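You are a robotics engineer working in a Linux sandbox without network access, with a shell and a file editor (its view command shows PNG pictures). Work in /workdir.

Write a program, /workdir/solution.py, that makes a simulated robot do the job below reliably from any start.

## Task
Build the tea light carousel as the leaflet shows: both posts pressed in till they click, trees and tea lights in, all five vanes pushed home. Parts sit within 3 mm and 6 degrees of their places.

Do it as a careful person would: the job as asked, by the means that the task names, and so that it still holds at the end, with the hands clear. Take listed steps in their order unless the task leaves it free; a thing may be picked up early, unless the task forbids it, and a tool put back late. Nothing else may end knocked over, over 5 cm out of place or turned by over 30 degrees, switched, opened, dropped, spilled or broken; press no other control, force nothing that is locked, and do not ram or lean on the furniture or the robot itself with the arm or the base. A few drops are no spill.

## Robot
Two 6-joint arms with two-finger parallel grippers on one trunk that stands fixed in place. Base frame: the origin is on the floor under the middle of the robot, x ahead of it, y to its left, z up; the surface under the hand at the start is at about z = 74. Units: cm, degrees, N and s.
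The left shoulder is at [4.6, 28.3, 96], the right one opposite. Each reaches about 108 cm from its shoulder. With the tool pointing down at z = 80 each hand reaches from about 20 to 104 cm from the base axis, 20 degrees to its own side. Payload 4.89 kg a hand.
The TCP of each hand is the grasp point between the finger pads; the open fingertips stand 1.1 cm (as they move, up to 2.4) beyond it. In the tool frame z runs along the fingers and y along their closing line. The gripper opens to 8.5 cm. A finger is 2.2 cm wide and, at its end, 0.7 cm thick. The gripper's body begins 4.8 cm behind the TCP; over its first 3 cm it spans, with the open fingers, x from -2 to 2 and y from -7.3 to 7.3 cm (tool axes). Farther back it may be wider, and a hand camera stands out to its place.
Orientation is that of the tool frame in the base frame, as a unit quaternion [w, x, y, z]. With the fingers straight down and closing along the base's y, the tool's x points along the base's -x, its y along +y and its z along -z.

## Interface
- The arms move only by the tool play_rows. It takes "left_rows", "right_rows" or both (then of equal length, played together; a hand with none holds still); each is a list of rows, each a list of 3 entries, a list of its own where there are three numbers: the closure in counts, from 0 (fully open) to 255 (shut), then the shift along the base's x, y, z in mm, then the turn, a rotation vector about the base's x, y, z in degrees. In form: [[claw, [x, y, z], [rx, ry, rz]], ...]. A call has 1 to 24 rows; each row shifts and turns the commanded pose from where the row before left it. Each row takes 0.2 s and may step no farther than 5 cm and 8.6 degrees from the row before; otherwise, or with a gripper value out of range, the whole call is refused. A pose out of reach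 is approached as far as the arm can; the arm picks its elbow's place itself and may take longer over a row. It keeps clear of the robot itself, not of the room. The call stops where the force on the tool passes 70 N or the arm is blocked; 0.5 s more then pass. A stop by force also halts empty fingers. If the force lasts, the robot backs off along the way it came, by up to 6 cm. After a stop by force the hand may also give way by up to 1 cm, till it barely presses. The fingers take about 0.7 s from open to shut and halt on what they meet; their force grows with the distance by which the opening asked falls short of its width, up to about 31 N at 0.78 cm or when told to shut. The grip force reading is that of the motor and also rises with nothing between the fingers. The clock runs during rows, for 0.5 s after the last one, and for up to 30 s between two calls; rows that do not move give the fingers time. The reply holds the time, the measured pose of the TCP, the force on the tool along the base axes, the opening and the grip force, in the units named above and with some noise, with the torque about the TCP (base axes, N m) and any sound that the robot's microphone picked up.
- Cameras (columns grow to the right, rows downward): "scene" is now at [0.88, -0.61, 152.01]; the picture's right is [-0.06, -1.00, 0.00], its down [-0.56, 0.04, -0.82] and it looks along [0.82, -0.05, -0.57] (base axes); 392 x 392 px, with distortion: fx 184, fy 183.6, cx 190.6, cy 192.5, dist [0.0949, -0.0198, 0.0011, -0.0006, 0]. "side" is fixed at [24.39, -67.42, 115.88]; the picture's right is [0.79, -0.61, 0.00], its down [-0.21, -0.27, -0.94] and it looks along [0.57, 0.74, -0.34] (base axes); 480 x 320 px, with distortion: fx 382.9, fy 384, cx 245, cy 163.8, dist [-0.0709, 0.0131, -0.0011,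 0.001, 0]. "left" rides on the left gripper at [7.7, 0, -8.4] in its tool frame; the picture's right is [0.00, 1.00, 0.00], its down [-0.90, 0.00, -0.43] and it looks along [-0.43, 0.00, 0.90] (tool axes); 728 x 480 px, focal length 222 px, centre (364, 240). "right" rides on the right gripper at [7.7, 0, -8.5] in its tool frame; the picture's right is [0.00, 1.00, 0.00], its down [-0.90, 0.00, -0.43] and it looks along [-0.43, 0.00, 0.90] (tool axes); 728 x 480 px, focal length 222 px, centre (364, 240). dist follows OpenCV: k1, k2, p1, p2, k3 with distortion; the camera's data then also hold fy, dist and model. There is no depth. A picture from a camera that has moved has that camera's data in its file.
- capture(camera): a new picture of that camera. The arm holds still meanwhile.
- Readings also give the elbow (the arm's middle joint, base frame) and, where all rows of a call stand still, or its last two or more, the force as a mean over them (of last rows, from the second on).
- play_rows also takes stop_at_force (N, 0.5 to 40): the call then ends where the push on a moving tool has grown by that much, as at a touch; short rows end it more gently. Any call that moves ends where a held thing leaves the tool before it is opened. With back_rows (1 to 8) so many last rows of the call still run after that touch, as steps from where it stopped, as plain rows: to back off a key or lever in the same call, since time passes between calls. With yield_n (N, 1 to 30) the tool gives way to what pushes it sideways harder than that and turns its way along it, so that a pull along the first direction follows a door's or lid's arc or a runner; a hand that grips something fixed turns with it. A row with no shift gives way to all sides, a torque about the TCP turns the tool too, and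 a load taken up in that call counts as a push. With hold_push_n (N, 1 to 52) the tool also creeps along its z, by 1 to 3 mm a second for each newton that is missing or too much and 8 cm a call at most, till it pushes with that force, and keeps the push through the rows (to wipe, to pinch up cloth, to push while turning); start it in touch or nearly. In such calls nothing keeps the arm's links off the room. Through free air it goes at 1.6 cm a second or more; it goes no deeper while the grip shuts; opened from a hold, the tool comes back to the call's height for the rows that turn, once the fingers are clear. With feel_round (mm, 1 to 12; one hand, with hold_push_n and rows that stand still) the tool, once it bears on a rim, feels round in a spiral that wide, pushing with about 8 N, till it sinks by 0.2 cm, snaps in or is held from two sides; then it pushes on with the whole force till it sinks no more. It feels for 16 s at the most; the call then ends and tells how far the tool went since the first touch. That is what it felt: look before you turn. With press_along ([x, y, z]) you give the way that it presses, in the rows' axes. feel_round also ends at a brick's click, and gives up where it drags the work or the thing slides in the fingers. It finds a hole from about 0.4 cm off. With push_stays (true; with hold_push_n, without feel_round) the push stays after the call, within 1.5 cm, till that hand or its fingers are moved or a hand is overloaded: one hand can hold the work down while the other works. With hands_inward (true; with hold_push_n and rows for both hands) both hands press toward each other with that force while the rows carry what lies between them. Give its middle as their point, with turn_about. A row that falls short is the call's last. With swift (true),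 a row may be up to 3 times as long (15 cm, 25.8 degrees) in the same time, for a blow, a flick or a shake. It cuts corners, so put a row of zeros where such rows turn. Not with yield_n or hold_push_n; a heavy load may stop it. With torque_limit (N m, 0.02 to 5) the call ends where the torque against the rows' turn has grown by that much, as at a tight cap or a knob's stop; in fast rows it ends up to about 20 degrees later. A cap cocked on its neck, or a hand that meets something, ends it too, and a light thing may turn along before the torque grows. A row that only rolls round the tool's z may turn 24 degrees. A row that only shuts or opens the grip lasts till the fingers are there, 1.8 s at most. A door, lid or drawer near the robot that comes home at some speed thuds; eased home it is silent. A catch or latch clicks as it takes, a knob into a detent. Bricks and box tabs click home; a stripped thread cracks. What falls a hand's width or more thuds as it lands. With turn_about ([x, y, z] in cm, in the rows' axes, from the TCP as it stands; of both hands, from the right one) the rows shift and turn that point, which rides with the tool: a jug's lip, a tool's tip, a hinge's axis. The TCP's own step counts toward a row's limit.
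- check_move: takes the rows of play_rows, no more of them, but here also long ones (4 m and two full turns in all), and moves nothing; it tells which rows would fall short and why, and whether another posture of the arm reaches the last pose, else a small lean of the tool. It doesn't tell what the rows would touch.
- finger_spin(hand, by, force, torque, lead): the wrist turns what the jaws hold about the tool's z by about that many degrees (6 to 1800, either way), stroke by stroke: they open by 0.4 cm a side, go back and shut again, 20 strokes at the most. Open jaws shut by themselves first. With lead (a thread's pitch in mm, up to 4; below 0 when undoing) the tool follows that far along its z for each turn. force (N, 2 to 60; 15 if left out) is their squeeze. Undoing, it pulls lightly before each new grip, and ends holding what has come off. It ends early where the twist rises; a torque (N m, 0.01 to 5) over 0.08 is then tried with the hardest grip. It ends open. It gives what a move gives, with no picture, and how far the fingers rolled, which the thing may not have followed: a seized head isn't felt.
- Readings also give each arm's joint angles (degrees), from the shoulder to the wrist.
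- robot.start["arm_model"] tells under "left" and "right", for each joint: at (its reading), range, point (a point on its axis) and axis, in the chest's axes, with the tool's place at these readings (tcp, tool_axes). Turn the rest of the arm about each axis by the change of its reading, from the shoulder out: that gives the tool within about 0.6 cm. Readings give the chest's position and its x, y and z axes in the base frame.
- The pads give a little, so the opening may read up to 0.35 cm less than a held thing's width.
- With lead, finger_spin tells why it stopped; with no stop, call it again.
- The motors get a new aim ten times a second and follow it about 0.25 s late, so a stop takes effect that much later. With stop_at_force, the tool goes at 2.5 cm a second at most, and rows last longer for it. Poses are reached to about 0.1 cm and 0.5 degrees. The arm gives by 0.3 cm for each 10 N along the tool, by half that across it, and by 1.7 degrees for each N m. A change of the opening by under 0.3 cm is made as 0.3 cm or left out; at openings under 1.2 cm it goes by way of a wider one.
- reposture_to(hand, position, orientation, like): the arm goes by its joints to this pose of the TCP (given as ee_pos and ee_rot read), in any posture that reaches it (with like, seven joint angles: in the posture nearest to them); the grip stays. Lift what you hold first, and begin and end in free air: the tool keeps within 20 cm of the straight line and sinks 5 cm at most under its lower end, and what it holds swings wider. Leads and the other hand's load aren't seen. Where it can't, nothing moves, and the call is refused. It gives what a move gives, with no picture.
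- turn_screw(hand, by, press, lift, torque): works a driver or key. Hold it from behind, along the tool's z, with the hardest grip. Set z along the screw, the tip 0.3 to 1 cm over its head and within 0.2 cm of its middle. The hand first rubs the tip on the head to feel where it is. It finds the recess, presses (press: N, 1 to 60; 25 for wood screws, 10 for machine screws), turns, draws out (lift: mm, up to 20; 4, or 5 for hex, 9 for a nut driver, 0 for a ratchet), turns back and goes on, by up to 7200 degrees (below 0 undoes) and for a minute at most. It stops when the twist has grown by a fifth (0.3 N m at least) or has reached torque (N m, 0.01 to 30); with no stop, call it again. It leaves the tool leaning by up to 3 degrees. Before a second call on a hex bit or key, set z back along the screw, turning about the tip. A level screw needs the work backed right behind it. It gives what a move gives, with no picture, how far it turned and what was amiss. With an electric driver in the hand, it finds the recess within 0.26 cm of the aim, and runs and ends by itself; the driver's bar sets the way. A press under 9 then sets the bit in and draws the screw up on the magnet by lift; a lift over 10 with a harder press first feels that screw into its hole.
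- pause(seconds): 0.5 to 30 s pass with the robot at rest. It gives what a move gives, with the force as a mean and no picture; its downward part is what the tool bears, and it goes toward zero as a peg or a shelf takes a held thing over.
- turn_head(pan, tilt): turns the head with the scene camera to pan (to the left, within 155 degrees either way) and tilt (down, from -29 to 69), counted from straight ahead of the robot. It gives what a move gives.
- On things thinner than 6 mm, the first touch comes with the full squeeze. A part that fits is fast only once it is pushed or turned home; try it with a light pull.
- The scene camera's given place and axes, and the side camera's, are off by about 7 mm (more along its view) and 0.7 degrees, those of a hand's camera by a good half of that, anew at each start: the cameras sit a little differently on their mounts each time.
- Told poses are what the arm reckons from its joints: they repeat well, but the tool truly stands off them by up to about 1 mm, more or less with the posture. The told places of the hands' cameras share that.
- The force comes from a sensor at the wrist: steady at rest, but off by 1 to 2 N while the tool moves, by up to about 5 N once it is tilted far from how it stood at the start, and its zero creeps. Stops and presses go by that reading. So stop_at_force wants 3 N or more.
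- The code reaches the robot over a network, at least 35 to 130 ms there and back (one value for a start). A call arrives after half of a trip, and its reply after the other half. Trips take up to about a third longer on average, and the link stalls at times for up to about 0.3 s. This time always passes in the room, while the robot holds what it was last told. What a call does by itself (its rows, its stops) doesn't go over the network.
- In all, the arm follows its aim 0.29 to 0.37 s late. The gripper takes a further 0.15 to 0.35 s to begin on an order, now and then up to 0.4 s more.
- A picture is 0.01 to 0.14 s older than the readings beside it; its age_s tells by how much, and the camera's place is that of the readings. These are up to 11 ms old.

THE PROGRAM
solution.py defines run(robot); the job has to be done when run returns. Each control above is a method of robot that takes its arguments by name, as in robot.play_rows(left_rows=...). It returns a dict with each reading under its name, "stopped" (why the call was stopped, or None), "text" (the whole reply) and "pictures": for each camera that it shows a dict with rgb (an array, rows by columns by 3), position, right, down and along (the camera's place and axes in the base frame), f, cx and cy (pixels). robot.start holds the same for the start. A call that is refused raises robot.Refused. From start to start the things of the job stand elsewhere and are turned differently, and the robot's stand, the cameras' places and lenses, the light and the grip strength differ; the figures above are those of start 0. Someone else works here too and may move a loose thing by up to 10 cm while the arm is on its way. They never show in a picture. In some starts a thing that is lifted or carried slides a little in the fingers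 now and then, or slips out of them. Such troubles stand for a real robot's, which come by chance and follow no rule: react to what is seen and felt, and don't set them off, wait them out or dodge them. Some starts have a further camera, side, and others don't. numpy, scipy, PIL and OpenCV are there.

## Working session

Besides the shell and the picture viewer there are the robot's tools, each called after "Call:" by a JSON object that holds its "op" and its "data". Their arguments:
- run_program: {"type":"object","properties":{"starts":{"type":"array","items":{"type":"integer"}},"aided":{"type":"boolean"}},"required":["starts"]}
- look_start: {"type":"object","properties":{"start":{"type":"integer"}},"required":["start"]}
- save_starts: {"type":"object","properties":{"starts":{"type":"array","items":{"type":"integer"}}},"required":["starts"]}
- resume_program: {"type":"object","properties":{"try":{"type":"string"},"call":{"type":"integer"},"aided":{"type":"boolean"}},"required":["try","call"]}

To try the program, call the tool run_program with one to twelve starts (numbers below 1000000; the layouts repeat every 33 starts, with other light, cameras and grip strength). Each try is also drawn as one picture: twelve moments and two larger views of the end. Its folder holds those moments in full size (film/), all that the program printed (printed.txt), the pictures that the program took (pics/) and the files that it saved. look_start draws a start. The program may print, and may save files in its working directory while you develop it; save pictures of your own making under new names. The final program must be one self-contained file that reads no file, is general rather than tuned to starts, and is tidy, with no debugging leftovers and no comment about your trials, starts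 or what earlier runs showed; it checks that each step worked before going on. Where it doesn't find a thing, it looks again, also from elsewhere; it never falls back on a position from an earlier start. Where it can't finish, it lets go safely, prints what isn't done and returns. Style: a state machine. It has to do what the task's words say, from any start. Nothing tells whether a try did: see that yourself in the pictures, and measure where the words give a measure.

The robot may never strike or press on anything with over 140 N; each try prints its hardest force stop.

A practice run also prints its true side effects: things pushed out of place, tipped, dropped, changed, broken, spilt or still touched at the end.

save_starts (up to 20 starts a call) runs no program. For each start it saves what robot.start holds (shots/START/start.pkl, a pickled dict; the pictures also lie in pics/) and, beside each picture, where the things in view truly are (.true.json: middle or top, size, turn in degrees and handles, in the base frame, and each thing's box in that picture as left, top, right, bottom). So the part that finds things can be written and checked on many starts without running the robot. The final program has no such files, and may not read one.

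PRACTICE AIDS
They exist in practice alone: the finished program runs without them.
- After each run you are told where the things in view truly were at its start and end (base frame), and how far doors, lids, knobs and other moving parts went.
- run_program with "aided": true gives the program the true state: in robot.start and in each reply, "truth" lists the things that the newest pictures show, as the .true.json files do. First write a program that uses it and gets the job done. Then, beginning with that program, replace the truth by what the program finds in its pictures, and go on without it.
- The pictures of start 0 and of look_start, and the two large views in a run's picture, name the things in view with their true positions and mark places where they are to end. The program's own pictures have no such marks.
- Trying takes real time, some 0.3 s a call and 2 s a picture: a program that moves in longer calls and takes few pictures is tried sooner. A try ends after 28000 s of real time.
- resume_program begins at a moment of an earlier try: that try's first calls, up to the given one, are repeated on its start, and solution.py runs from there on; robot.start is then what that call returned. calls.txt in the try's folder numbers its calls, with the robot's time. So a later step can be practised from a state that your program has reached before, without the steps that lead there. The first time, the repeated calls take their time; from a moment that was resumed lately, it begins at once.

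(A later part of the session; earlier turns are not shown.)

```bash
cd /workdir/src; cat f_arm.py
```

```text
# --------------------------------------------------------------------------- the arm

FULL_WIDTH = 8.5
LINK_RADIUS = 5.2
ROUTE_GAP = 1.6            # wanted between the arm and anything else, away from a route's ends
ROUTE_HEIGHT = 8.0         # wanted between the TCP and the mat, away from a route's ends
LIGHT_PUSH = 1.2           # the loose base stands firm against this force at the hub
PARK = np.array([44.0, 44.0, 104.0])


class Setback(Exception):
    """A step went wrong in a way that calls for a fresh look."""


class Dropped(Setback):
    """The part has left the fingers."""


class Arm:
    """One arm: its moves, its fingers and its camera."""

    def __init__(self, robot, hand, room):
        self.robot, self.hand, self.room = robot, hand, room
        self.side = 1 if hand == "left" else -1
        self.kinematics = Kinematics(robot.start, hand)
        self.eye = Eye()
        self.reading = robot.start
        self.aim = self.pose
        self.claw = 0
        self.held = None
        self.in_hand = None
        self.clicked = False

    @property
    def pose(self):
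        w, x, y, z = self.reading[self.hand + "_ee_rot"]
        return frame(Rotation.from_quat([x, y, z, w]).as_matrix(), self.reading[self.hand + "_ee_pos"])

    @property
    def width(self):
        return self.reading[self.hand + "_width"]

    @property
    def force(self):
        return np.array(self.reading.get(self.hand + "_mean force", self.reading[self.hand + "_force"]))

    def play(self, poses, still=0, touch=None):
        """Plays a row for each pose. Tells whether the tool got there without the touch that was looked out for."""
        poses = list(poses)
        poses += [poses[-1] if poses else self.aim] * still
        options = {"stop_at_force": touch} if touch else {}
        for first in range(0, len(poses), 24):
            chain = [self.aim] + poses[first:first + 24]
            rows = [[self.claw, (10 * (B[:3, 3] - A[:3, 3])).tolist(), turn_of(B[:3, :3] @ A[:3, :3].T).tolist()]
                    for A, B in zip(chain, chain[1:])]
            self.reading = self.robot.play_rows(**{self.hand + "_rows": rows}, **options)
            self.aim = chain[-1]
            self.clicked |= any(row.startswith("heard") and ("snap" in row or "click" in row) for row in self.reading["text"].splitlines())
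            stopped = self.reading["stopped"]
            if stopped or apart(self.aim, self.pose)[0] > 2.5:
                way = unit(chain[-1][:3, 3] - chain[0][:3, 3])
                self.aim = shifted(self.aim, way * (way @ (self.pose - self.aim)[:3, 3])) if touch else self.pose
            if self.held and ("left the tool" in (stopped or "") or self.width < HOLDS[self.held.kind].least):
                raise Dropped(f"the {self.held.kind} slipped out of the fingers")
            if stopped and not touch:
                raise Setback(stopped)
            if stopped:
                return False
        return True

    def arrive(self, poses, touch=None):
        """Like play, for poses that end in free air: it makes sure that the tool stands at the last one."""
        for _ in range(3):
            if not self.play(poses, still=2, touch=touch):
                return False
            distance, angle = apart(poses[-1], self.pose)
            if distance < 0.14 and angle < 0.8:
                self.aim = blend(self.aim, self.pose, 0.3)
                break
            self.aim = self.pose
            poses = line(self.aim, poses[-1], 1.0)
        if distance > 0.5 or angle > 2.5:
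            raise Setback("the arm did not get where it was sent")
        return True

    def slide(self, goal, step=1.0):
        self.arrive(line(self.aim, goal, step))

    def feel(self, goal, step, touch):
        """Moves straight toward goal; tells whether it got there without meeting anything."""
        return self.play(line(self.aim, goal, step), touch=touch)

    def probe(self, goal, step, rest):
        """Moves toward goal till a light resistance is met; the force is weighed against rest after each step."""
        way = unit((goal - self.aim)[:3, 3])
        for pose in line(self.aim, goal, step):
            if (rest - self.force) @ way < LIGHT_PUSH:
                self.play([pose], still=2)

    def relax(self):
        """Stops pushing on what the tool bears on."""
        self.play(line(self.aim, self.pose, 0.5))

    def set_fingers(self, width):
        self.claw = int(np.clip(round((FULL_WIDTH - width) * 30), 0, 255))

    def grip(self, width):
        self.set_fingers(width)
        self.play([], still=2)

    def picture(self):
        return View(self.robot.capture(camera=self.hand)["pictures"][self.hand], self.eye, self.width)

    def judge(self, poses, width, skip=(), load=None):
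        """For tool poses: the postures, the margin of reach, and the gap to each obstacle.

        load is a part's shape and its pose in the tool frame.
        """
        balls = gripper_balls(width)
        balls[:, 3] += np.where(balls[:, 2] < fingertip(width) - 3.5, 0.4, 0)
        if load:
            shape, in_hand = load
            balls = np.vstack([balls, np.column_stack([carry(in_hand, shape.balls[:, :3]), shape.balls[:, 3]])])
        q, reach = self.kinematics.solve(poses)
        joints = self.kinematics.place(q)[1]
        links = np.concatenate([joints, (joints[..., 1:, :] + joints[..., :-1, :]) / 2], -2)
        centres = np.concatenate([balls[:, :3] @ np.swapaxes(poses[..., :3, :3], -1, -2) + poses[..., None, :3, 3], links], -2)
        radii = np.concatenate([balls[:, 3], np.full(links.shape[-2], LINK_RADIUS)])
        other_hand = np.linalg.norm(centres[..., :2] - PARK[:2] * [1, -self.side], axis=-1) - radii - 16
        return q, np.minimum(reach, other_hand.min(-1)), self.room.gaps(centres, radii, skip)

    def leg(self, A, B):
        """Poses from A to B with the TCP on the straight line and the wrist's joints turning evenly."""
        distance, angle = apart(A, B)
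        (a, b), _ = self.kinematics.solve(np.array([A, B]))
        if angle < 20 and abs(a[5] - b[5]) < 120:
            return np.array(line(A, B, 1.0))
        shares = np.linspace(0, 1, 2 + int(max(distance, np.abs(b - a)[[0, 3, 4, 5]].sum() / 3.5)))[1:, None]
        poses = self.kinematics.place(a + shares * (b - a))[0]
        poses[:, :3, 3] = A[:3, 3] + shares * (B[:3, 3] - A[:3, 3])
        poses[-1] = B
        return poses

    def route(self, goal, width):
        """The shortest of some simple ways to goal that keeps clear of everything, as legs of poses with their gaps."""
        skip = (self.held,)
        load = self.held and (self.held.shape, self.in_hand)
        ends = np.array([self.aim, goal])
        _, end_reach, end_gaps = self.judge(ends, width, skip, load)
        end_gaps = np.minimum(0.7 * end_gaps, end_gaps - 0.1)
        gates = []
        for end in ends:
            home = unit((self.kinematics.shoulder - end[:3, 3]) * [1, 1, 0])
            offsets = [rise * UP + back * home for rise, back in
                       ((0, 0), (2, 0), (4, 0), (8, 0), (14, 0), (21, 0), (4, 4), (9, 7), (16, 10), (23, 12), (1, 8), (4, 16), (0, 24))]
            gates.append([shifted(end, offset) for offset in offsets + [-6 * end[:3, 2], -12 * end[:3, 2]]])
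        judged = {}

        def clear_leg(key, A, B):
            if key not in judged:
                poses = self.leg(A, B)
                _, reach, gaps = self.judge(poses, width, skip, load)
                away = np.linalg.norm(poses[:, None, :3, 3] - ends[:, :3, 3], axis=2)
                wanted = np.minimum((end_gaps[:, None] + 0.2 * away).min(2), ROUTE_GAP)
                lowest = np.minimum((ends[:, 2, 3] - 0.5 + 0.4 * away).min(1), self.room.mat + ROUTE_HEIGHT)
                good = np.all(gaps >= wanted) and np.all(poses[:, 2, 3] > lowest) and reach.min() > min(0.1, end_reach.min() - 0.1)
                judged[key] = (poses, gaps.min(0)) if good else None
            return judged[key]

        def length(pair):
            stops = np.array([ends[0], gates[0][pair[0]], gates[1][pair[1]], ends[1]])[:, :3, 3]
            return np.linalg.norm(np.diff(stops, axis=0), axis=1).sum()

        for i, j in sorted(np.ndindex(len(gates[0]), len(gates[1])), key=length):
            legs = [((i, None), ends[0], gates[0][i])] * (i > 0) + [((None, j), gates[1][j], ends[1])] * (j > 0)
            legs.append(((i, j), gates[0][i], gates[1][j]))
            if all(clear_leg(*leg) for leg in legs):
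                return [judged[key] for key in ((i, None), (i, j), (None, j)) if key in judged]
        return None

    def travel(self, goal):
        """Goes to goal by a clear route, slowly where it is close to something. Tells whether there is a route."""
        legs = self.route(goal, self.width if self.held else max(self.width, FULL_WIDTH - self.claw / 30))
        if not legs:
            return False
        rows, last = [], self.aim
        for poses, gaps in legs:
            steps = np.clip(1.3 * gaps, 1.0, 3.2 if self.held else 4.6)
            for pose, following, step in zip(poses, poses[1:], steps):
                distance, angle = apart(last, following)
                if distance > step or angle > 8.4:
                    rows += line(last, pose, 4.9, 8.5)
                    last = pose
            rows += line(last, poses[-1], 4.9, 8.5) + [poses[-1]]
            last = poses[-1]
        self.arrive(rows[:-1])
        return True

    def park(self):
        goal = frame(tool_turn(0, 10), PARK * [1, self.side, 1])
        self.set_fingers(FULL_WIDTH)
        if apart(self.aim, goal)[0] > 1.0 and not self.travel(goal):
            raise Setback(f"the {self.hand} arm has no clear way back")

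    def picture_from(self, poses):
        """A list with a picture from the first of these tool poses that can be reached, or an empty one."""
        _, reach, gaps = self.judge(np.array(poses), FULL_WIDTH)
        for pose in np.array(poses)[(reach > 0.5) & (gaps.min(0) > 2.2)]:
            if self.travel(pose):
                return [self.picture()]
        return []

    def look(self, spots, distance, count=2, skip=(), slant=38.0, rolling=False):
        """Pictures of some spots from about that distance and slant, each from another side."""
        middle = spots.mean(0)
        ahead = heading(middle - self.kinematics.shoulder)
        turns = np.array([tool_turn(ahead + yaw, pitch, roll) for yaw in range(-75, 76, 25)
                          for pitch in range(0, 61, 15) for roll in (0, -75, 75, -150, 150)])
        ranges = np.repeat(distance * np.array([1.0, 1.25, 1.6]), len(turns))
        turns = np.tile(turns, (3, 1, 1))
        sights = turns @ turn([0, -11, 0])[:, 2]
        eyes = middle - ranges[:, None] * sights
        poses = np.array([frame(R, eye - R @ MOUNT[:3, 3]) for R, eye in zip(turns, eyes)])
        q, reach, gaps = self.judge(poses, FULL_WIDTH)
        lines = spots[:, None, None] + np.arange(1.0, 12.0, 0.8)[:, None] * unit(eyes - spots[:, None])[:, :, None]
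        hidden = np.mean(self.room.gaps(lines, 0.0, skip).min(0) < 0.25, 0)
        cost = 3 * (ranges / distance - 1) + 5 * hidden + np.abs(np.degrees(np.arccos(-sights[:, 2])) - slant) / 30
        cost[(reach < 0.8) | (gaps.min(0) < 2.2)] = np.inf
        self.set_fingers(FULL_WIDTH)
        views = []
        for _ in range(count + 6):
            best = np.argmin(cost + np.abs(q - self.kinematics.solve(self.aim)[0]).sum(1) / 300)
            if len(views) == count or np.isinf(cost[best]):
                break
            if self.travel(poses[best]):
                if self.width < FULL_WIDTH - 0.3:
                    self.grip(FULL_WIDTH)
                views.append(self.picture())
                cost += 3 * np.exp(-np.degrees(np.arccos(np.clip(sights @ sights[best], -1, 1))) / 30)
                cost += 4 * rolling * np.exp(-np.abs(q[:, 5] - q[best, 5]) / 50)
            cost[best] = np.inf
        return views
```

```bash
cd /workdir/src; cat g_plan.py
```

```text
# --------------------------------------------------------------------------- grasps and seats

SLACK = 1.1                # how much wider than the part the fingers open
APPROACH = 4.0             # the last stretch to a part, along the fingers
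HOVER = 1.0                # how far before its seat a part is lined up
CUP_SQUEEZE = 0.38         # a tea light's thin cup gets only this much, for about 8 N
SIDE_PLAY = {"light": 0.2, "hub": 0.4, "vane": 0.3}


def from_above(pitch, low):
    """A grip on an upright part with the pads' lowest corner at height low, just before the axis."""
    before = np.interp(pitch, [0, 20, 45], [PAD_HALF, 0.4, 0.3])
    return from_aside(pitch, low, 2 * PAD_HALF * np.cos(np.radians(pitch)) - before, abs(pitch - 25) / 40)


def from_aside(pitch, low, beyond, cost):
    """A grip with the pads' lowest corner at height low and their other corner that far beyond the axis."""
    c, s = np.cos(np.radians(pitch)), np.sin(np.radians(pitch))
    return pitch, (beyond - PAD_HALF * c, 0, low + PAD_HALF * s), cost


def by_edges(pitch, depth, cost):
    """A grip on a vane's straight edges with the pads' lowest corner that far below its middle plane."""
    return pitch, (5.9, 0, PAD_HALF * abs(np.sin(np.radians(pitch))) - depth), cost


class Hold:
    """The grips that suit a kind of part, as tool poses (grip, side, 4, 4) in its frame.

    A grip is given as the tool's pitch, the place of the fingertips and a cost.
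    """

    def __init__(self, kind, width, sides, grips):
        self.width, self.spins = width, np.array([yawed(360 / sides * side) for side in range(sides)])
        self.closed = width - CUP_SQUEEZE if kind == "light" else 0.0
        self.least = max(width - 0.55, self.closed + 0.1)
        balls = gripper_balls(width + SLACK)
        poses, costs = [], []
        for pitch, tip, cost in grips:
            for roll in (0, 180):
                R = tool_turn(0, pitch, roll)
                pose = frame(R, np.array(tip) - fingertip(width) * R[:, 2])
                if np.min(SHAPES[kind].distance(carry(pose, balls[:, :3])) - balls[:, 3]) > 0.2:
                    poses.append(pose)
                    costs.append(cost + roll / 180 * (5.0 if kind == "vane" else 0.7))
        self.poses, self.costs = self.spins @ np.array(poses)[:, None], np.array(costs)[:, None]


HOLDS = {kind: Hold(kind, *rest) for kind, *rest in [
    ("turntable", 2.15, 30, [from_above(pitch, DISC + 0.25) for pitch in (0, 15, 30, 45)]),
    ("tree", 2.2, 30, [from_above(pitch, TREE_PEG + 0.18) for pitch in (0, 15, 30, 45)]
     + [from_aside(pitch, low, beyond, 1.5 + 6 * (0.95 - beyond))
        for pitch, low in ((54, 0.42), (60, 0.46), (66, 0.5)) for beyond in (0.71, 0.79, 0.87, 0.95)]
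     + [from_aside(pitch, 0.1, beyond, 3 * (0.75 - beyond)) for pitch in (75, 87, 99, 111) for beyond in (0.45, 0.75)]),
    ("light", 3.8, 30, [from_above(pitch, 0.6) for pitch in (0, 15, 30, 45)]),
    ("post", 1.4, 30, [from_aside(pitch, low, beyond, abs(pitch - 45) / 30 + 1.5 * (1.5 - beyond))
                       for pitch in (30, 45, 60, 75, 90) for low in (6.5, 9.0) for beyond in (1.5, 0.65)]),
    ("bridge", 2.6, 2, [from_above(pitch, 0.15) for pitch in (0, 10, 20, 30, 40)]),
    ("spindle", 1.0, 30, [from_aside(pitch, 11.2, beyond, abs(pitch - 55) / 30 + 1.5 * (1.4 - beyond))
                          for pitch in (30, 42, 55, 68, 85) for beyond in (1.4, 0.44)]),
    ("hub", 5.2, 30, [from_above(pitch, 0.3) for pitch in (0, 15, 30, 45)]),
    ("vane", 3.6, 1, [by_edges(pitch, 0.55 + abs(pitch) / 150, abs(pitch - 6) / 12) for pitch in (-12, 0, 6, 12, 18, 24)]
     + [by_edges(0, 0.3, 2.0), by_edges(0, 0.12, 4.0)])]}


def kept_off(kind, grasps):
    """By how much the fingertips, landing on the turntable, keep a tree from going all the way in."""
    tips = grasps[..., 2, 3] + fingertip(HOLDS[kind].width) * grasps[..., 2, 2] - PAD_HALF * np.abs(grasps[..., 2, 0])
    return np.maximum(TREE_PEG - tips, 0) * (kind == "tree")


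def backed(tool, by):
    """Tool poses drawn back along the fingers."""
    return tool @ frame(None, (0, 0, -by))


def strain(arm, tools, width, skip, give=0.0):
    """How tight the worst of a series (step, ..., 4, 4) of tool poses is in reach and room; infinite where it fails."""
    cost = np.full(tools.shape[1:-2], np.inf)
    within = arm.kinematics.solve(tools)[1].min(0) > 0.3 - give
    if within.any():
        _, reach, gaps = arm.judge(tools[:, within], width, skip)
        tight = 3 * np.exp(-reach / 2) + np.exp(-gaps / 0.4).sum(0)
        cost[within] = np.where(gaps.min(0) > -0.05 - give, tight, np.inf).max(0)
    return cost


def delivery_strain(arm, part, grasps, seat, give=0.0):
    """The strain of taking a part to its seat with these grasps, letting go and drawing back."""
    width, short = HOLDS[part.kind].width, kept_off(part.kind, grasps) * (seat.depth > 0)
    grasps = shifted(grasps, (short + 0.1 * (short > 0))[..., None] * UP)
    tools = np.array([stop @ grasps for stop in seat.stops()])
    leaving = np.array([backed(tools[-1], by) for by in (0, APPROACH / 2, APPROACH)])
    cost = np.maximum(strain(arm, tools, width, [part], give), strain(arm, leaving, width + SLACK, [part], give))
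    return np.where(short < 0.4 + give / 2, cost, np.inf)


class Plan:
    """The best grasp by which an arm can take a part to a seat or, without one, just hold it."""

    def __init__(self, arm, part, seat=None):
        self.arm, self.part, self.seat, self.cost = arm, part, seat, np.inf
        hold = HOLDS[part.kind]
        ends = [part.pose] + [part.pose @ END_FOR_END] * (part.kind == "spindle" and part.tilt > 45)
        takings = [hold.costs + strain(arm, np.array([backed(pose @ hold.poses, by) for by in (0, APPROACH / 2, APPROACH)]),
                                       hold.width + SLACK, [part]) for pose in ends]
        if np.isinf(takings).all():
            return
        delivery = delivery_strain(arm, part, hold.poses, seat) if seat else np.zeros(hold.poses.shape[:2])
        last_roll = arm.kinematics.solve((seat.goal if seat else part.pose) @ hold.poses)[0][..., 5]
        for pose, taking in zip(ends, takings):
            first_roll = arm.kinematics.solve(pose @ hold.poses)[0][..., 5]
            for spin in range(0, len(hold.spins), len(hold.spins) // seat.symmetry) if seat else [0]:
                costs = taking + np.roll(delivery, -spin, 1) + np.abs(first_roll - np.roll(last_roll, -spin, 1)) / 200
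                if costs.min() < self.cost:
                    self.cost, self.pose = costs.min(), pose
                    self.grasp = hold.poses[np.unravel_index(costs.argmin(), costs.shape)]


def cheapest(plans):
    """The best of some plans, or None if none of them works."""
    best = min(plans, key=lambda plan: plan.cost, default=None)
    return best if best and np.isfinite(best.cost) else None


class Push:
    """The best pose from which an arm's shut fingertips, starting at a spot, can push a part the given way.

    A vane jams unless it is pushed along its middle, so it is met with one edge of the fingers.
    """

    TURNS = np.array([tool_turn(yaw, pitch, roll) for pitch in (0, 10, 20, 30)
                      for yaw in range(-90, 91, 30) for roll in range(-80, 100, 20)])
    EDGES = gripper_balls(0)[:8, :3][np.abs(gripper_balls(0)[:8, 1]) > 0] - 1.1 * UP

    def __init__(self, arm, seat, spot, way):
        self.arm, self.seat = arm, seat
        ways = unit(way) @ self.TURNS
        costs = 6 * np.abs(np.arccos(ways[:, 2]) - np.arccos(-UP @ unit(way))) + self.TURNS[:, 2, 2] + 1
        contacts = np.tile(fingertip(0) * UP, (len(ways), 1))
        if seat.kind == "vane":
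            contacts = self.EDGES[np.argmax(ways @ self.EDGES.T, 1)]
            costs += np.abs(np.degrees(np.arctan2(np.abs(ways[:, 1]), np.abs(ways[:, 0]))) - 35) ** 2 / 150
        tools = np.array([frame(R, spot - R @ contact) for R, contact in zip(self.TURNS, contacts)])
        costs += strain(arm, np.array([shifted(tools, by) for by in (0, way, APPROACH * UP)]), 0.0, [seat.part])
        costs += np.abs(arm.kinematics.solve(tools)[0][:, 5] - arm.kinematics.solve(arm.aim)[0][5]) / 200
        self.cost, self.tool = costs.min(), tools[costs.argmin()]


class Seat:
    """The place of one part in the frame of the part that bears it, and how deep it goes in there.

    A part in a tight seat is fitted to the pictures as one with its bearer.
    """

    def __init__(self, kind, bearer, place, depth, symmetry=30, tight=False):
        self.kind, self.bearer, self.place, self.depth = kind, bearer, place, depth
        self.symmetry, self.tight = symmetry, tight
        self.part, self.home, self.pushes = None, False, 0
        self.borne = []
        if bearer:
            bearer.borne.append(self)

    @property
    def goal(self):
        return self.bearer.part.pose @ self.place

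    @property
    def rest(self):
        """The pose of the part once it is let go."""
        return self.goal @ VANE_SAG if self.kind == "vane" else self.goal

    @property
    def way_out(self):
        return self.goal[:3, 0 if self.kind == "vane" else 2]

    @property
    def bearing(self):
        """The heading at which the seat lies from its bearer's axis."""
        return heading((self.goal - self.bearer.part.pose)[:3, 3])

    @property
    def standout(self):
        """How far the part stands out of the seat."""
        return self.way_out @ (self.part.pose - self.goal)[:3, 3]

    def drawn(self, by):
        return shifted(self.goal, by * self.way_out)

    def stops(self):
        return [self.drawn(by) for by in (self.depth + HOVER + 1.5, self.depth, 0)]

    def load(self):
        """The part in this seat with all that it bears."""
        return [self.part] + [part for seat in self.borne if seat.part for part in seat.load()]

    def body(self):
        return [self.part] + [seat.part for seat in self.borne if seat.part and seat.tight]

    def vacate(self):
        self.part, self.home, self.pushes = None, False, 0
        for seat in self.borne:
            seat.vacate()

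    def move(self, pose):
        change = pose @ inverse(self.part.pose)
        for part in self.load():
            part.pose = change @ part.pose

    def misfit(self, pose):
        """By how many cm and degrees a part at this pose is off the seat."""
        middle = Thing(self.kind, pose).centre
        off = carry(pose, middle) - carry(self.rest, middle)
        along = off @ self.way_out
        across = np.linalg.norm(off - along * self.way_out) - SIDE_PLAY.get(self.kind, 0.1)
        return max(abs(along), across), angle_between(pose[:3, 2], self.rest[:3, 2])

    def holds(self, pose):
        distance, angle = self.misfit(pose)
        return distance < 0.28 and angle < 7.0


class RestingPlace:
    """A free spot on the mat where a part can be put down, to be taken up again in a better way."""

    depth, way_out, bearer, part = 0.0, UP, None, None

    def __init__(self, part, spot, yaw):
        lying = part.kind in ("post", "spindle") or (part.kind == "tree" and part.tilt > 45)
        R = turn([0, 0, yaw]) @ turn([0, LYING_TILT[part.kind] if lying else 0, 0])
        balls = part.shape.balls
        height = {"vane": 0.75, "post": 1.5, "spindle": 1.5}.get(part.kind, -np.min(balls[:, :3] @ R[2] - balls[:, 3]))
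        self.goal = frame(R, spot - R @ part.centre * [1, 1, 0] + height * UP)
        self.kind, self.symmetry = part.kind, len(HOLDS[part.kind].spins)

    def drawn(self, by):
        return shifted(self.goal, by * UP)

    def stops(self):
        return [self.drawn(by) for by in (HOVER + 1.5, 0.1)]


def roomy_spots(room, part):
    """A few spots on the mat that have room for a part, nearest the robot's middle first."""
    grid = lattice(*(np.arange(3 - half, half - 2.9, 2.0) for half in MAT_HALF), [0.0])
    spots = carry(room.board.pose, grid)
    room_round = np.min([room.clutter_distance(spots + 0.5 * UP)]
                        + [other.clearance(spots + 0.5 * UP, cap=20.0) for other in room.others(part)], 0)
    spare = room_round - np.linalg.norm(part.half)
    score = np.where(spare > 0.8, np.minimum(spare, 5.0) - np.linalg.norm(spots[:, :2], axis=1) / 10, -np.inf)
    for _ in range(5):
        if np.isfinite(score.max()):
            spot = spots[score.argmax()]
            score[np.linalg.norm(spots - spot, axis=1) < 7] = -np.inf
            yield spot


def resting_places(room, part):
    yaws = (180, 150, 210, 120, 240) if part.kind in LYING_TILT else (0,) if part.kind == "vane" else (90,)
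    return (RestingPlace(part, spot, yaw) for spot in roomy_spots(room, part) for yaw in yaws)


def leaflet():
    """The seats in the leaflet's order, from the base up."""
    base = Seat("base", None, None, 0)
    turntable = Seat("turntable", base, yawed(90, BEARING_TOP * UP), PIN, symmetry=2)
    trees = [Seat("tree", turntable, frame(None, (x, 0, DISC - TREE_PEG)), TREE_PEG, tight=True) for x in (-TREE_SPAN, TREE_SPAN)]
    lights = [Seat("light", base, frame(None, (x, 0, 0)), CUP_RIM) for x in (-CUP_SPAN, CUP_SPAN)]
    posts = [Seat("post", base, frame(None, (0, y, -POST_PEG)), POST_PEG, tight=True) for y in (-POST_SPAN, POST_SPAN)]
    bridge_height = POST_SHOULDER - POST_PEG
    bridge = Seat("bridge", base, yawed(90, bridge_height * UP), POST_PEG, symmetry=2, tight=True)
    spindle = Seat("spindle", base, frame(None, SPINDLE_FOOT * UP), bridge_height + BRIDGE_THICKNESS - SPINDLE_FOOT)
    hub = Seat("hub", spindle, frame(None, (SPINDLE_LENGTH - HUB_BORE) * UP), HUB_BORE)
    vanes = [Seat("vane", hub, slot_frame(i) @ frame(None, (-SLOT_DEPTH, 0, 0)), SLOT_DEPTH, symmetry=1, tight=True) for i in range(5)]
    return [base, turntable, *trees, *lights, *posts, bridge, spindle, hub, *vanes]
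```

```bash
cd /workdir/src; head -c 29000 h_job.py
```

```text
# --------------------------------------------------------------------------- the job

MAX_SETBACKS = 10          # in a row, without a further part going home
MAX_PUSHES = 7             # on one vane
OVERVIEWS = ((55, 32, 106), (62, 20, 112), (50, 42, 112))
SURVEY_SPOTS = ((-18, 38), (-2, 33), (-2, 17), (-18, 20), (-18, 3), (-2, 2))
SURVEY_SHIFTS = ((0, 0, 30), (5, 6, 27), (-5, -4, 27))
SEARCH_ORDER = ("turntable", "bridge", "hub", "vane", "tree", "light", "post", "spindle")
PLAY = {"base": ((0.4, 0.4, 0.1), 0.03, 3.0), "turntable": (0.1, 0.5, 10.0),
        "spindle": (0.02, 0.3, 0.1), "hub": ((0.35, 0.35, 0.1), 3.0, 10.0)}
SLIPS = [frame(turn([0, angle, 0]), (x, 0, z)) for angle in (0, -10, 10) for x in (0, -0.6, 0.6) for z in (0, -0.6, 0.6)]
PEG_NUDGES = 0.13 * np.array(sorted(((i + j / 2, 0.87 * j) for i in range(-4, 5) for j in range(-3, 4)),
                                    key=lambda nudge: np.hypot(nudge[0] / 1.3, nudge[1]))[:23])
TAB_NUDGES = 0.08 * np.array([(lift, 0) for lift in (0, 1, -1, 2, 3, -2, 4)]
                             + [(lift, side) for lift in (0.5, 1.5, -0.5, 2.5, -1.5) for side in (2, -2)])
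PROBE_STEPS = {"light": 0.1, "vane": 0.15}    # parts that bear only a very light push
SHORTFALLS = {"tree": 0.35, "post": 0.45}     # a part that stops farther than this from its seat has missed it; else 0.3
LEAD_IN = 0.25             # the gap from which a part is felt into its seat
SLOT_BEARING = -58.0       # where the next slot is turned to
HANDY_BEARING = -90.0      # the middle of the right arm's range round the hub
LAST_BEARINGS = (-18.0, -90.0, -162.0)    # where the leaflet shows vanes


class State(Enum):
    FIND_BOARD = auto()    # take a first look over the table
    SURVEY = auto()        # take pictures of the whole board
    IDENTIFY = auto()      # find the base and the loose parts in them
    CALIBRATE = auto()     # find out how the cameras sit on the hands
    CHOOSE = auto()        # settle on the next part, its seat, the arm and the grasp
    AIM = auto()           # measure where the seat is
    FIND = auto()          # measure where the part is
    PICK = auto()          # grip the part and lift it
    TRANSPORT = auto()     # take it to just before its seat
    ALIGN = auto()         # line it up by a picture of both
    INSERT = auto()        # feel it into the seat
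    PRESS = auto()         # press a post in till it clicks
    TURN_HUB = auto()      # turn the hub by the held vane, and push that home
    RELEASE = auto()       # let go and draw back
    PRESS_ON_TOP = auto()  # press a post that the grip could not
    CHECK = auto()         # see whether the part sits in its place
    PUSH_HOME = auto()     # push in a vane that the fitting of later ones has jolted
    GAUGE = auto()         # measure how far the vanes stand out of their slots
    INSPECT = auto()       # see whether all parts still do
    AFTER_DROP = auto()    # draw the empty fingers back from a part that has slipped out
    RECOVER = auto()       # get ready for a fresh look after a setback
    FINISH = auto()        # let go, get the hands out of the way and report
    DONE = auto()


class Job:
    """The state machine; each state is the method of its name, which gives the next state."""

    def __init__(self, robot):
        self.robot, self.room = robot, Room()
        self.arms = [Arm(robot, hand, self.room) for hand in HANDS]
        self.seats = leaflet()
        self.base, self.hub = self.seats[0], self.seats[-1].bearer
        self.part = self.seat = self.plan = self.spin = self.aimed = None
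        self.views = []
        self.calibrated = False
        self.setbacks = self.misses = self.record = 0
        self.tab_lift = 0.08    # the hub can give way upward, so a vane is aimed a little high

    def run(self, state=State.FIND_BOARD):
        while state is not State.DONE:
            state = self.step(state)

    def step(self, state):
        try:
            return getattr(self, state.name.lower())()
        except (Setback, self.robot.Refused) as setback:
            print(f"{state.name}: {setback}")
            self.setbacks += 1
            if isinstance(setback, Dropped):
                self.arm.held = None
            if self.setbacks > MAX_SETBACKS + 2:
                return State.DONE if state is State.FINISH else State.FINISH
            return State.AFTER_DROP if isinstance(setback, Dropped) else State.RECOVER

    # ----------------------------------------------------------------------- helpers

    def use(self, arm):
        """Makes arm the working one, with the other out of its way."""
        if arm is not self.arm:
            self.arm.park()
            self.arm = arm

    def loose(self, kind=None):
        built = self.base.load()
        return [part for part in self.room.parts if part not in built and kind in (None, part.kind)]

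    def forget(self, part):
        self.room.parts = self.room.others(part)

    def refit(self, seat, parts, views, prior, spins=(0,), sigmas=WIDE):
        """Fits some parts as one with a seat's part, whose load moves along; gives the share of their edges that are seen."""
        pose = seat.part.pose
        shape = Group([Thing(part.kind, inverse(pose) @ part.pose) for part in parts])
        pose, support = best_fit(shape, [pose @ yawed(angle) for angle in spins], views, prior, sigmas, self.room.others(*parts))
        if support > RECOGNISED:
            seat.move(pose)
        return support

    def locate(self, seat, views):
        """Measures where a part that bears others is; tells whether it was seen."""
        spins = range(-36, 36, 12) if seat.kind == "hub" else (0,)
        seen = self.refit(seat, seat.body(), views, leeway(*PLAY[seat.kind]), spins) > RECOGNISED
        if seen and seat.kind == "hub" and 1 < len(seat.body()) <= len(seat.borne):
            self.refit(seat, [seat.part], views, leeway(0.15, 1.5, 0.7), sigmas=WIDE[2:])
        return seen

    def locate_bearer(self, seat, views):
        """Measures the base and what bears a seat, unless that is the spindle, hidden under the hub."""
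        seen = self.locate(self.base, views)
        if seat.bearer is self.base or (seat.kind == "hub" and seat.part):
            return seen
        return self.locate(seat.bearer, views)

    def look_at(self, part, farther=0.0):
        slant = 55.0 if part.kind in ("post", "spindle", "hub") else 38.0
        return self.arm.look(part.middle[None], 12.5 + 0.9 * np.linalg.norm(part.half) + farther, skip=[part], slant=slant)

    def weigh_up_grip(self, view):
        """Measures how the held part sits between the pads."""
        arm = self.arm
        pads = backed(view.tool, 0.7 - fingertip(arm.width))
        in_pads = inverse(pads) @ view.tool @ arm.in_hand
        shape, others = Group([Thing(self.part.kind, in_pads)]), self.room.others(self.part)
        pose, support = fit(shape, pads, [view], leeway((0.08, 0.02, 0.08), (0.3, 1.0), 0.3, pads), WIDE[2:], others)
        if support < CERTAIN + 0.05:
            prior = leeway((0.25, 0.02, 0.25), (1.0, 8.0), 1.0, pads)
            slipped, backing = max((fit(shape, pads, [view], prior, WIDE[1:], others, pads @ slip) for slip in SLIPS), key=lambda result: result[1])
            if backing > max(support + 0.12, RECOGNISED):
                pose, support = slipped, backing
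        if support > 0.3:
            arm.in_hand = inverse(view.tool) @ pose @ in_pads
        self.part.pose = view.tool @ arm.in_hand

    def tool_at(self, gap):
        """The tool's pose that puts the held part that far before its seat."""
        return self.seat.drawn(gap) @ self.spin @ inverse(self.arm.in_hand)

    def shortfall(self):
        """How far the held part still is from its seat."""
        arm, seat = self.arm, self.seat
        self.part.pose, goal = arm.pose @ arm.in_hand, seat.goal
        if seat.kind == "tree" and seat.bearer:    # the turntable tips under the push
            turntable = seat.bearer.part
            tip = np.concatenate([0.015 * UP, unit(np.cross(UP, (goal - turntable.pose)[:3, 3]))])
            tipped = [nudged(turntable.pose, angle * tip) for angle in (0, 4, 8)]
            pose, support = best_fit(turntable.shape, tipped, [arm.picture()], leeway(0.07, 2.0), WIDE[2:], self.room.others(turntable))
            goal = (pose if support > 0.55 else tipped[-1]) @ seat.place
        return seat.way_out @ (self.part.pose - goal)[:3, 3]

    def let_go(self):
        """Opens the fingers a little and draws them back."""
        arm = self.arm
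        arm.held = None
        arm.relax()
        arm.grip(max(arm.width, HOLDS[self.part.kind].width) + SLACK)
        arm.slide(backed(arm.aim, APPROACH))

    def pushes_on(self, seat):
        """Each arm's best push on the outer end of a post or a vane."""
        end = (VANE_LENGTH + 3, 0, 0) if seat.kind == "vane" else (POST_LENGTH + 3) * UP
        return [Push(arm, seat, carry(seat.part.pose, end), -3 * seat.way_out) for arm in self.arms]

    def get_ready(self, pushes):
        """Takes the shut fingers to the start of the easiest of some pushes, and gives that."""
        for push in sorted(pushes, key=lambda push: push.cost + (push.arm is not self.arm)):
            if np.isfinite(push.cost):
                self.use(push.arm)
                self.arm.grip(0)
                if self.arm.travel(push.tool):
                    return push
        raise Setback(f"the {pushes[0].seat.kind} cannot be reached for a push")

    def sits_home(self, seat, views):
        """Looks for a seat's part near its place. Gives whether it is there, and its pose unless it was not seen."""
        part, others = seat.part, self.room.others(seat.part)
        play = leeway((0.1, 0.1, 0.005), 0.05) if seat.kind == "light" else leeway(0.06, 1.5)
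        pose, support = fit(part.shape, seat.rest, views, play, WIDE[2:], others)
        if not seat.home or support < 0.5:
            elsewhere, backing = settle(part.kind, part.pose, views, others)
            if backing > support + 0.07:
                pose, support = elsewhere, backing
        return support > RECOGNISED and seat.holds(pose), pose if support > RECOGNISED else None

    def verify(self, seat):
        """Takes a close look at a seat's part, and tells whether it is home. If not, it is noted as loose or lost."""
        part = seat.part
        for farther in (0.0, 5.0):
            views = self.look_at(part, farther)
            self.locate_bearer(seat, views)
            home, pose = self.sits_home(seat, views)
            if home:
                seat.home, part.pose = True, seat.rest if seat.tight else pose
                return True
        seat.home = False
        if pose is None:
            self.forget(part)
        else:
            part.pose = pose
        if pose is None or seat.kind != "vane" or seat.misfit(pose)[0] > SLOT_DEPTH:
            seat.vacate()
        return False

    def gauge_vanes(self):
        """Looks at the hub from above, and notes which of the fitted vanes stand out of their slots."""
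        hub, others = self.hub.part, self.room.others
        views = self.arm.look(hub.middle[None], 21.0, skip=self.hub.load(), slant=30.0)
        supports = {seat: 0.0 for seat in self.hub.borne if seat.part}
        for seat in supports:
            seat.part.pose = seat.rest
        self.locate(self.base, views)
        if not self.locate(self.hub, views) and not self.verify(self.hub):
            return
        for _ in range(2):
            for seat in supports:
                guesses = [shifted(seat.rest, out * seat.way_out) for out in (0.0, 0.5, 1.0)]
                prior = leeway((0.3, 0.1, 0.1), (2.0, 1.5), 1.0, seat.rest)
                seat.part.pose, supports[seat] = best_fit(seat.part.shape, guesses, views, prior, WIDE[2:], others(seat.part))
            hub.pose = fit(hub.shape, hub.pose, views, leeway(0.15, 0.05), WIDE[2:], others(hub))[0]
        for seat, support in supports.items():
            seat.home = support > 0.55 and seat.standout < min(0.13 + 0.03 * seat.pushes, 0.22)
        for seat, support in supports.items():
            if support <= 0.55:
                self.verify(seat)

    # ----------------------------------------------------------------------- finding things

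    def find_board(self):
        self.views = []
        for arm in self.arms:
            arm.park()
        for arm in self.arms:
            self.use(arm)
            places = np.roll(OVERVIEWS, -self.setbacks, 0) * [1, arm.side, 1]
            views = arm.picture_from([frame(tool_turn(0, 10), place) for place in places])
            arm.eye.balance(views)
            self.views += views
        if not self.room.find_board(self.views):
            raise Setback("the board was not found")
        return State.SURVEY

    def survey(self):
        self.views = []
        dx, dy, height = SURVEY_SHIFTS[self.setbacks % len(SURVEY_SHIFTS)]
        for arm in sorted(self.arms, key=lambda arm: arm is not self.arm):
            self.use(arm)
            arm.set_fingers(FULL_WIDTH)
            R, views = tool_turn(-10 * arm.side, 15), []
            for x, y in SURVEY_SPOTS:
                pose = frame(R, carry(self.room.board.pose, (x + dx, (y + dy) * arm.side, height)) - R @ MOUNT[:3, 3])
                views += arm.picture_from([shifted(pose, (-back, 0, up)) for back in (0, 4, 9, 15) for up in (0, 4, 8)])
            arm.eye.balance(views)
            self.views += views
        return State.IDENTIFY

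    def identify(self):
        room, views = self.room, self.views
        votes = room.votes_round_board(views, 19.0, 46.0)
        if not self.calibrated:
            room.map_clutter(views)
            self.base.part = Thing("base", self.spot_base(votes))
            room.parts = [self.base.part]
            for kind in ("tree", "post"):
                room.identify(kind, 2, votes, views)
            return State.CALIBRATE
        self.follow_base(votes)
        for part in self.loose():
            self.forget(part)
            if room.settle(part, nearest(views, part.middle)) > CERTAIN and room.could_hold(part):
                room.parts.append(part)
        missing = []
        for kind in SEARCH_ORDER:
            count = sum(seat.kind == kind and not seat.part for seat in self.seats) - len(self.loose(kind))
            if count and kind == "spindle":
                for view in views:
                    view.overlook(room.board, [part for part in room.parts if part.kind in ("bridge", "vane")])
                votes = room.votes_round_board(views, 19.0, 46.0)
            if count and len(room.identify(kind, count, votes, views)) < count:
                missing.append(kind)
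        for seat in self.seats:
            if not seat.part and seat.bearer.part and seat.kind != "post":
                seat.part = next((part for part in self.loose(seat.kind) if seat.holds(part.pose)), None)
                seat.home = bool(seat.part)
        if missing and self.setbacks < 2:
            raise Setback("not found: " + ", ".join(missing))
        return State.CHOOSE

    def spot_base(self, votes):
        """The base's rough pose: the one among the places of its colours that shows the most of its edges."""
        fits = [fit(SHAPES["base"], pose, nearest(self.views, pose[:3, 3]), leeway(0.7, 0.03, 4.0), WIDE)
                for pose in islice(votes.search("base"), 3)]
        pose, support = max(fits, key=lambda result: result[1], default=(None, 0.0))
        if support < 0.15:
            raise Setback("the base was not found")
        return frame(pose[:3, :3], (*pose[:2, 3], self.room.mat + BASE_RISE))

    def follow_base(self, votes):
        """Makes sure where the base is, also if it has been moved."""
        before = self.base.part.pose
        if self.locate(self.base, nearest(self.views, before[:3, 3])):
            return
        for pose in islice(votes.search("base"), 5):
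            turned = wrap(heading(pose[:3, 0]) - heading(before[:3, 0]), 180)
            self.base.move(frame(turn([0, 0, turned]) @ before[:3, :3], (*pose[:2, 3], before[2, 3])))
            if self.locate(self.base, nearest(self.views, pose[:3, 3])):
                return
        self.base.move(before)
        raise Setback("the base was not found")

    def calibrate(self):
        base, heights = self.base.part, []
        for arm in sorted(self.arms, key=lambda arm: arm is not self.arm):
            self.use(arm)
            views = arm.look(carry(base.pose, [UP / 2]), 18.0, count=5, skip=[base], slant=30.0, rolling=True)
            arm.eye.mount = MOUNT.copy()
            if len(views) < 4 or fit_mount(arm.eye, [base], views) < RECOGNISED:
                arm.eye.mount = MOUNT.copy()
                raise Setback("the base did not show as it should")
            heights.append(base.pose[2, 3])
        self.room.table = np.mean(heights) - BASE_RISE - MAT_RISE
        self.room.find_board(self.views)
        self.room.map_clutter(self.views)
        self.room.parts = [base]
        self.calibrated = self.base.home = True
        return State.IDENTIFY

    # ----------------------------------------------------------------------- planning

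    def choose(self):
        seats = [seat for seat in self.seats if not seat.home]
        if not seats:
            return State.INSPECT
        seat, proud = seats[0], [seat for seat in seats if seat.part]
        if seat.kind == "vane":
            seat = max(proud, key=lambda seat: seat.standout) if proud else min(seats, key=lambda seat: abs(wrap(seat.bearing - HANDY_BEARING)))
        if self.setbacks >= MAX_SETBACKS or seat.pushes >= MAX_PUSHES:
            return State.FINISH
        if seat.part:
            self.seat = seat
            seat.pushes += 1
            if seat.pushes % 4 and cheapest(self.pushes_on(seat)):
                return State.PUSH_HOME
            self.plan = cheapest(Plan(arm, seat.part, seat) for arm in self.arms)
        else:
            self.plan = self.plan_for([seat] if seat.kind == "vane" else [other for other in seats if other.kind == seat.kind])
        if not self.plan and seat.kind == "vane" and abs(wrap(SLOT_BEARING - seat.bearing)) > 20:
            self.plan = self.plan_to_turn(seat)
        if not self.plan:
            raise Setback(f"there is no way to fit a {seat.kind}")
        self.use(self.plan.arm)
        self.part, self.seat, self.misses = self.plan.part, self.plan.seat, 0
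        return State.AIM if self.seat.bearer else State.FIND

    def plan_for(self, seats):
        """Pairs the loose parts with some like seats and gives a plan for the hardest pair that has one."""
        parts = self.loose(seats[0].kind)
        if not parts:
            raise Setback(f"no {seats[0].kind} was found")
        plans = [[cheapest(Plan(arm, part, seat) for arm in self.arms) for seat in seats] for part in parts]
        costs = np.array([[plan.cost if plan else 1e3 for plan in row] for row in plans])
        for i, j in sorted(zip(*linear_sum_assignment(costs)), key=lambda pair: -costs[pair]):
            plan = plans[i][j] or self.plan_a_detour(parts[i], seats)
            if plan:
                return plan
        return None

    def plan_a_detour(self, part, seats):
        """A plan that puts a part down where it can be gripped in a way that suits one of the seats."""
        if all(np.isinf(delivery_strain(arm, part, HOLDS[part.kind].poses, seat)).all() for arm in self.arms for seat in seats):
            return None
        pose = part.pose
        for place in resting_places(self.room, part):
            first = cheapest(Plan(arm, part, place) for arm in self.arms)
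            if first:
                part.pose = place.goal
                second = cheapest(Plan(arm, part, seat) for arm in self.arms for seat in seats)
                part.pose = pose
                if second:
                    return first
        return None

    def plan_to_turn(self, wanted):
        """A plan to grip the fitted vane that can bring the wanted slot farthest toward the arm."""
        sense = np.sign(wrap(SLOT_BEARING - wanted.bearing))
        fitted = sorted((seat for seat in wanted.bearer.borne if seat.part), key=lambda seat: sense * wrap(seat.bearing - HANDY_BEARING))
        return next(filter(None, (cheapest([Plan(self.arms[1], seat.part, seat)]) for seat in fitted)), None)

    # ----------------------------------------------------------------------- fitting one part

    def aim(self):
        seat = self.seat
        spots = [seat.drawn(seat.depth)[:3, 3]]
        if seat.kind == "bridge":
            spots = carry(seat.drawn(seat.depth), [(-POST_SPAN, 0, 0), (POST_SPAN, 0, 0)])
        views = self.arm.look(np.array(spots), 17.0, skip=seat.bearer.body(), slant=55.0 if seat.kind in ("hub", "vane") else 38.0)
        if not self.locate_bearer(seat, views):
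            raise Setback(f"the {seat.bearer.kind} is not where it was")
        self.views, self.aimed = [], seat.bearer.part.pose
        return State.PICK if seat.part else State.FIND

    def find(self):
        part = self.part
        expected = Thing(part.kind, part.pose)
        for farther in (0.0, 4.0):
            self.views = self.look_at(part, farther)
            support = self.room.settle(part, self.views)
            if support > 0.58 and self.room.could_hold(part):
                return State.PICK
            if support < 0.35:
                break
        self.forget(part)
        self.room.phantoms.append(expected)
        raise Setback(f"the {part.kind} is not where it was")

    def pick(self):
        arm, part, seat, hold = self.arm, self.part, self.seat, HOLDS[self.part.kind]
        plan = cheapest([Plan(arm, part, seat)])
        if not plan:
            self.setbacks += 1
            return State.CHOOSE
        part.pose = plan.pose
        arm.set_fingers(hold.width + SLACK)
        if not arm.travel(backed(part.pose @ plan.grasp, APPROACH)):
            raise Setback(f"there is no clear way to the {part.kind}")
        view, others = arm.picture(), self.room.others(part)
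        pose, support = fit(part.shape, part.pose, [view], leeway(0.1, 1.0), FINE, others)
        if support < 0.35:
            if not seat.part:
                self.forget(part)
            raise Setback(f"the {part.kind} is no longer there")
        part.pose = fit(part.shape, part.pose, self.views + [view], leeway(0.1, 1.0), FINE, others)[0]
        grasp = part.pose @ plan.grasp
        if not arm.feel(grasp, 0.4, 6.0) and apart(arm.pose, grasp)[0] > 0.3:
            arm.slide(backed(grasp, APPROACH))
            raise Setback(f"the fingers met something on their way to the {part.kind}")
        arm.grip(hold.closed)
        if not hold.least < arm.width < hold.width + 0.35:
            self.let_go()
            raise Setback(f"the fingers did not close on the {part.kind} as they should")
        arm.held = part
        arm.in_hand = shifted(inverse(plan.grasp), carry(inverse(arm.pose), grasp[:3, 3]) * [1, 0, 1])
        if seat.part:
            self.spin = np.eye(4)
            return State.TURN_HUB
        near_seat = seat.bearer and np.linalg.norm(part.middle - carry(seat.goal, part.centre)) < 2.5
        way = (seat.depth + HOVER) * seat.way_out if near_seat else 2.5 * UP
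        arm.slide(shifted(arm.aim, way), 0.5)
        self.weigh_up_grip(arm.picture())
        return State.TRANSPORT

    def transport(self):
        arm, seat = self.arm, self.seat
        spins = HOLDS[seat.kind].spins
        spins = spins[::len(spins) // seat.symmetry]
        grasps = spins @ inverse(arm.in_hand)
        rolls = arm.kinematics.solve(seat.goal @ grasps)[0][:, 5] - arm.kinematics.solve(arm.aim)[0][5]
        costs = delivery_strain(arm, self.part, grasps, seat, give=0.25) + np.abs(rolls) / 200
        for index in np.argsort(costs)[:min(4, np.isfinite(costs).sum())]:
            self.spin = spins[index]
            if arm.travel(self.tool_at(seat.depth + HOVER + 1.5)):
                return State.ALIGN
        raise Setback(f"there is no clear way for the {seat.kind}")

    def align(self):
        arm, seat = self.arm, self.seat
        arm.slide(self.tool_at(seat.depth + HOVER), 0.5)
        view = arm.picture()
        self.weigh_up_grip(view)
        if seat.bearer and seat.kind != "hub":
            shift = 0.1 if self.misses else 0.03
            seat.bearer.move(self.aimed)
            parts = [seat.bearer.part] if seat.kind == "vane" else seat.bearer.body()
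            if self.refit(seat.bearer, parts, [view], leeway((shift, shift, 0.008), 0.15, 0.5), sigmas=WIDE[2:]) < 0.3:
                raise Setback(f"the {seat.bearer.kind} is not where it was")
        return State.INSERT

    def insert(self):
        arm, seat = self.arm, self.seat
        if seat.kind == "vane":
            nudges = (TAB_NUDGES + (self.tab_lift, 0)) @ seat.goal[:3, [2, 1]].T
        else:
            closing = self.tool_at(0)[:3, 1]
            nudges = PEG_NUDGES @ [np.cross(closing, seat.way_out), closing]
        hover, lead_in, beyond = (shifted(self.tool_at(gap), nudges[self.misses]) for gap in (seat.depth + HOVER, seat.depth + LEAD_IN, -1.2))
        arm.clicked = False
        if arm.arrive(line(arm.aim, hover, 0.5) + line(hover, lead_in, 0.4), touch=4.0):
            if seat.kind in PROBE_STEPS:
                arm.probe(beyond, PROBE_STEPS[seat.kind], arm.force)
            else:
                arm.feel(beyond, 0.15, 4.0)
        short, before = self.shortfall(), np.inf
        allowed = SHORTFALLS.get(seat.kind, 0.3) + kept_off(seat.kind, inverse(arm.in_hand)) / 2
        while allowed < short < before - 0.1 and seat.kind not in ("tree", *PROBE_STEPS):    # it may only have grazed the rim
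            arm.feel(beyond, 0.15, 9.0 if short < seat.depth - 0.25 else 4.0)
            short, before = self.shortfall(), short
        if not seat.bearer:
            return State.RELEASE
        if short < allowed:
            if seat.kind == "vane":
                self.tab_lift += TAB_NUDGES[self.misses, 0] / 2
            return {"post": State.PRESS, "vane": State.TURN_HUB}.get(seat.kind, State.RELEASE)
        if short > seat.depth + 0.2:    # the part stands farther out of the fingers than it seemed to
            arm.in_hand = inverse(arm.pose) @ shifted(self.part.pose, (seat.depth - short) * seat.way_out)
        arm.slide(shifted(arm.aim, (max(seat.depth - short, 0) + HOVER) * seat.way_out), 0.4)
        self.misses += 1
        if self.misses == len(nudges):
            raise Setback(f"the {seat.kind} does not go in")
        return State.ALIGN

    def press(self):
        arm = self.arm
        for pose in line(arm.aim, shifted(arm.aim, -1.8 * self.seat.way_out), 0.2):
            if not arm.clicked:
                arm.play([pose], still=2)
        return State.RELEASE

    def turn_hub(self):
        arm, seat, hub = self.arm, self.seat, self.seat.bearer
        seat.part, seat.home, self.part.pose = self.part, True, seat.goal
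        centre = (self.base.part.pose @ hub.bearer.place @ hub.place)[:3, 3]
        hub.move(yawed(heading(hub.part.pose[:3, 0]), centre))
        turns = np.arange(-99, 100, 3)
        hubs = np.array([hub.part.pose @ yawed(angle) for angle in turns])
        tools = hubs @ seat.place @ inverse(arm.in_hand)
        steps = np.array([backed(tools, by) for by in (0, APPROACH)])
        blocked = turns[np.isinf(strain(arm, steps, HOLDS["vane"].width + SLACK, hub.load())) & (turns != 0)]
        limits = blocked[blocked < 0].max(initial=-102) + 3, blocked[blocked > 0].min(initial=102) - 3
        wishes = [wrap(SLOT_BEARING - slot.bearing) for slot in hub.borne if not slot.home]
        wishes = wishes or [wrap(bearing - seat.bearing) for bearing in LAST_BEARINGS]
        angle = np.clip(min(wishes, key=lambda wish: abs(wish - np.clip(wish, *limits))), *limits)
        poses = line(arm.aim, self.tool_at(0), 0.2, 1.5)
        for pose in line(hub.part.pose, hub.part.pose @ yawed(angle), 1.0, 3.0):
            hub.move(pose)
            poses.append(self.tool_at(0))
        arm.play(poses, still=2)
        arm.probe(self.tool_at(-0.9), 0.12, arm.force)
        arm.play(line(arm.aim, shifted(arm.pose, 0.33 * seat.way_out), 0.1))
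        return State.RELEASE

    def release(self):
        self.let_go()
        if not self.seat.bearer:
            self.setbacks += 1
            return State.CHOOSE
        return State.CHECK

    def check(self):
        seat = self.seat
        seat.part, self.part.pose = self.part, seat.rest
        seat.home = seat.kind == "post" and self.arm.clicked
        if not seat.home and not self.verify(seat):
            raise Setback(f"the {seat.kind} is not in its place")
        if seat.kind == "post" and not self.arm.clicked and not seat.pushes:
            return State.PRESS_ON_TOP
        fitted = len(self.base.load())
        self.setbacks = 0 if fitted > self.record else
```

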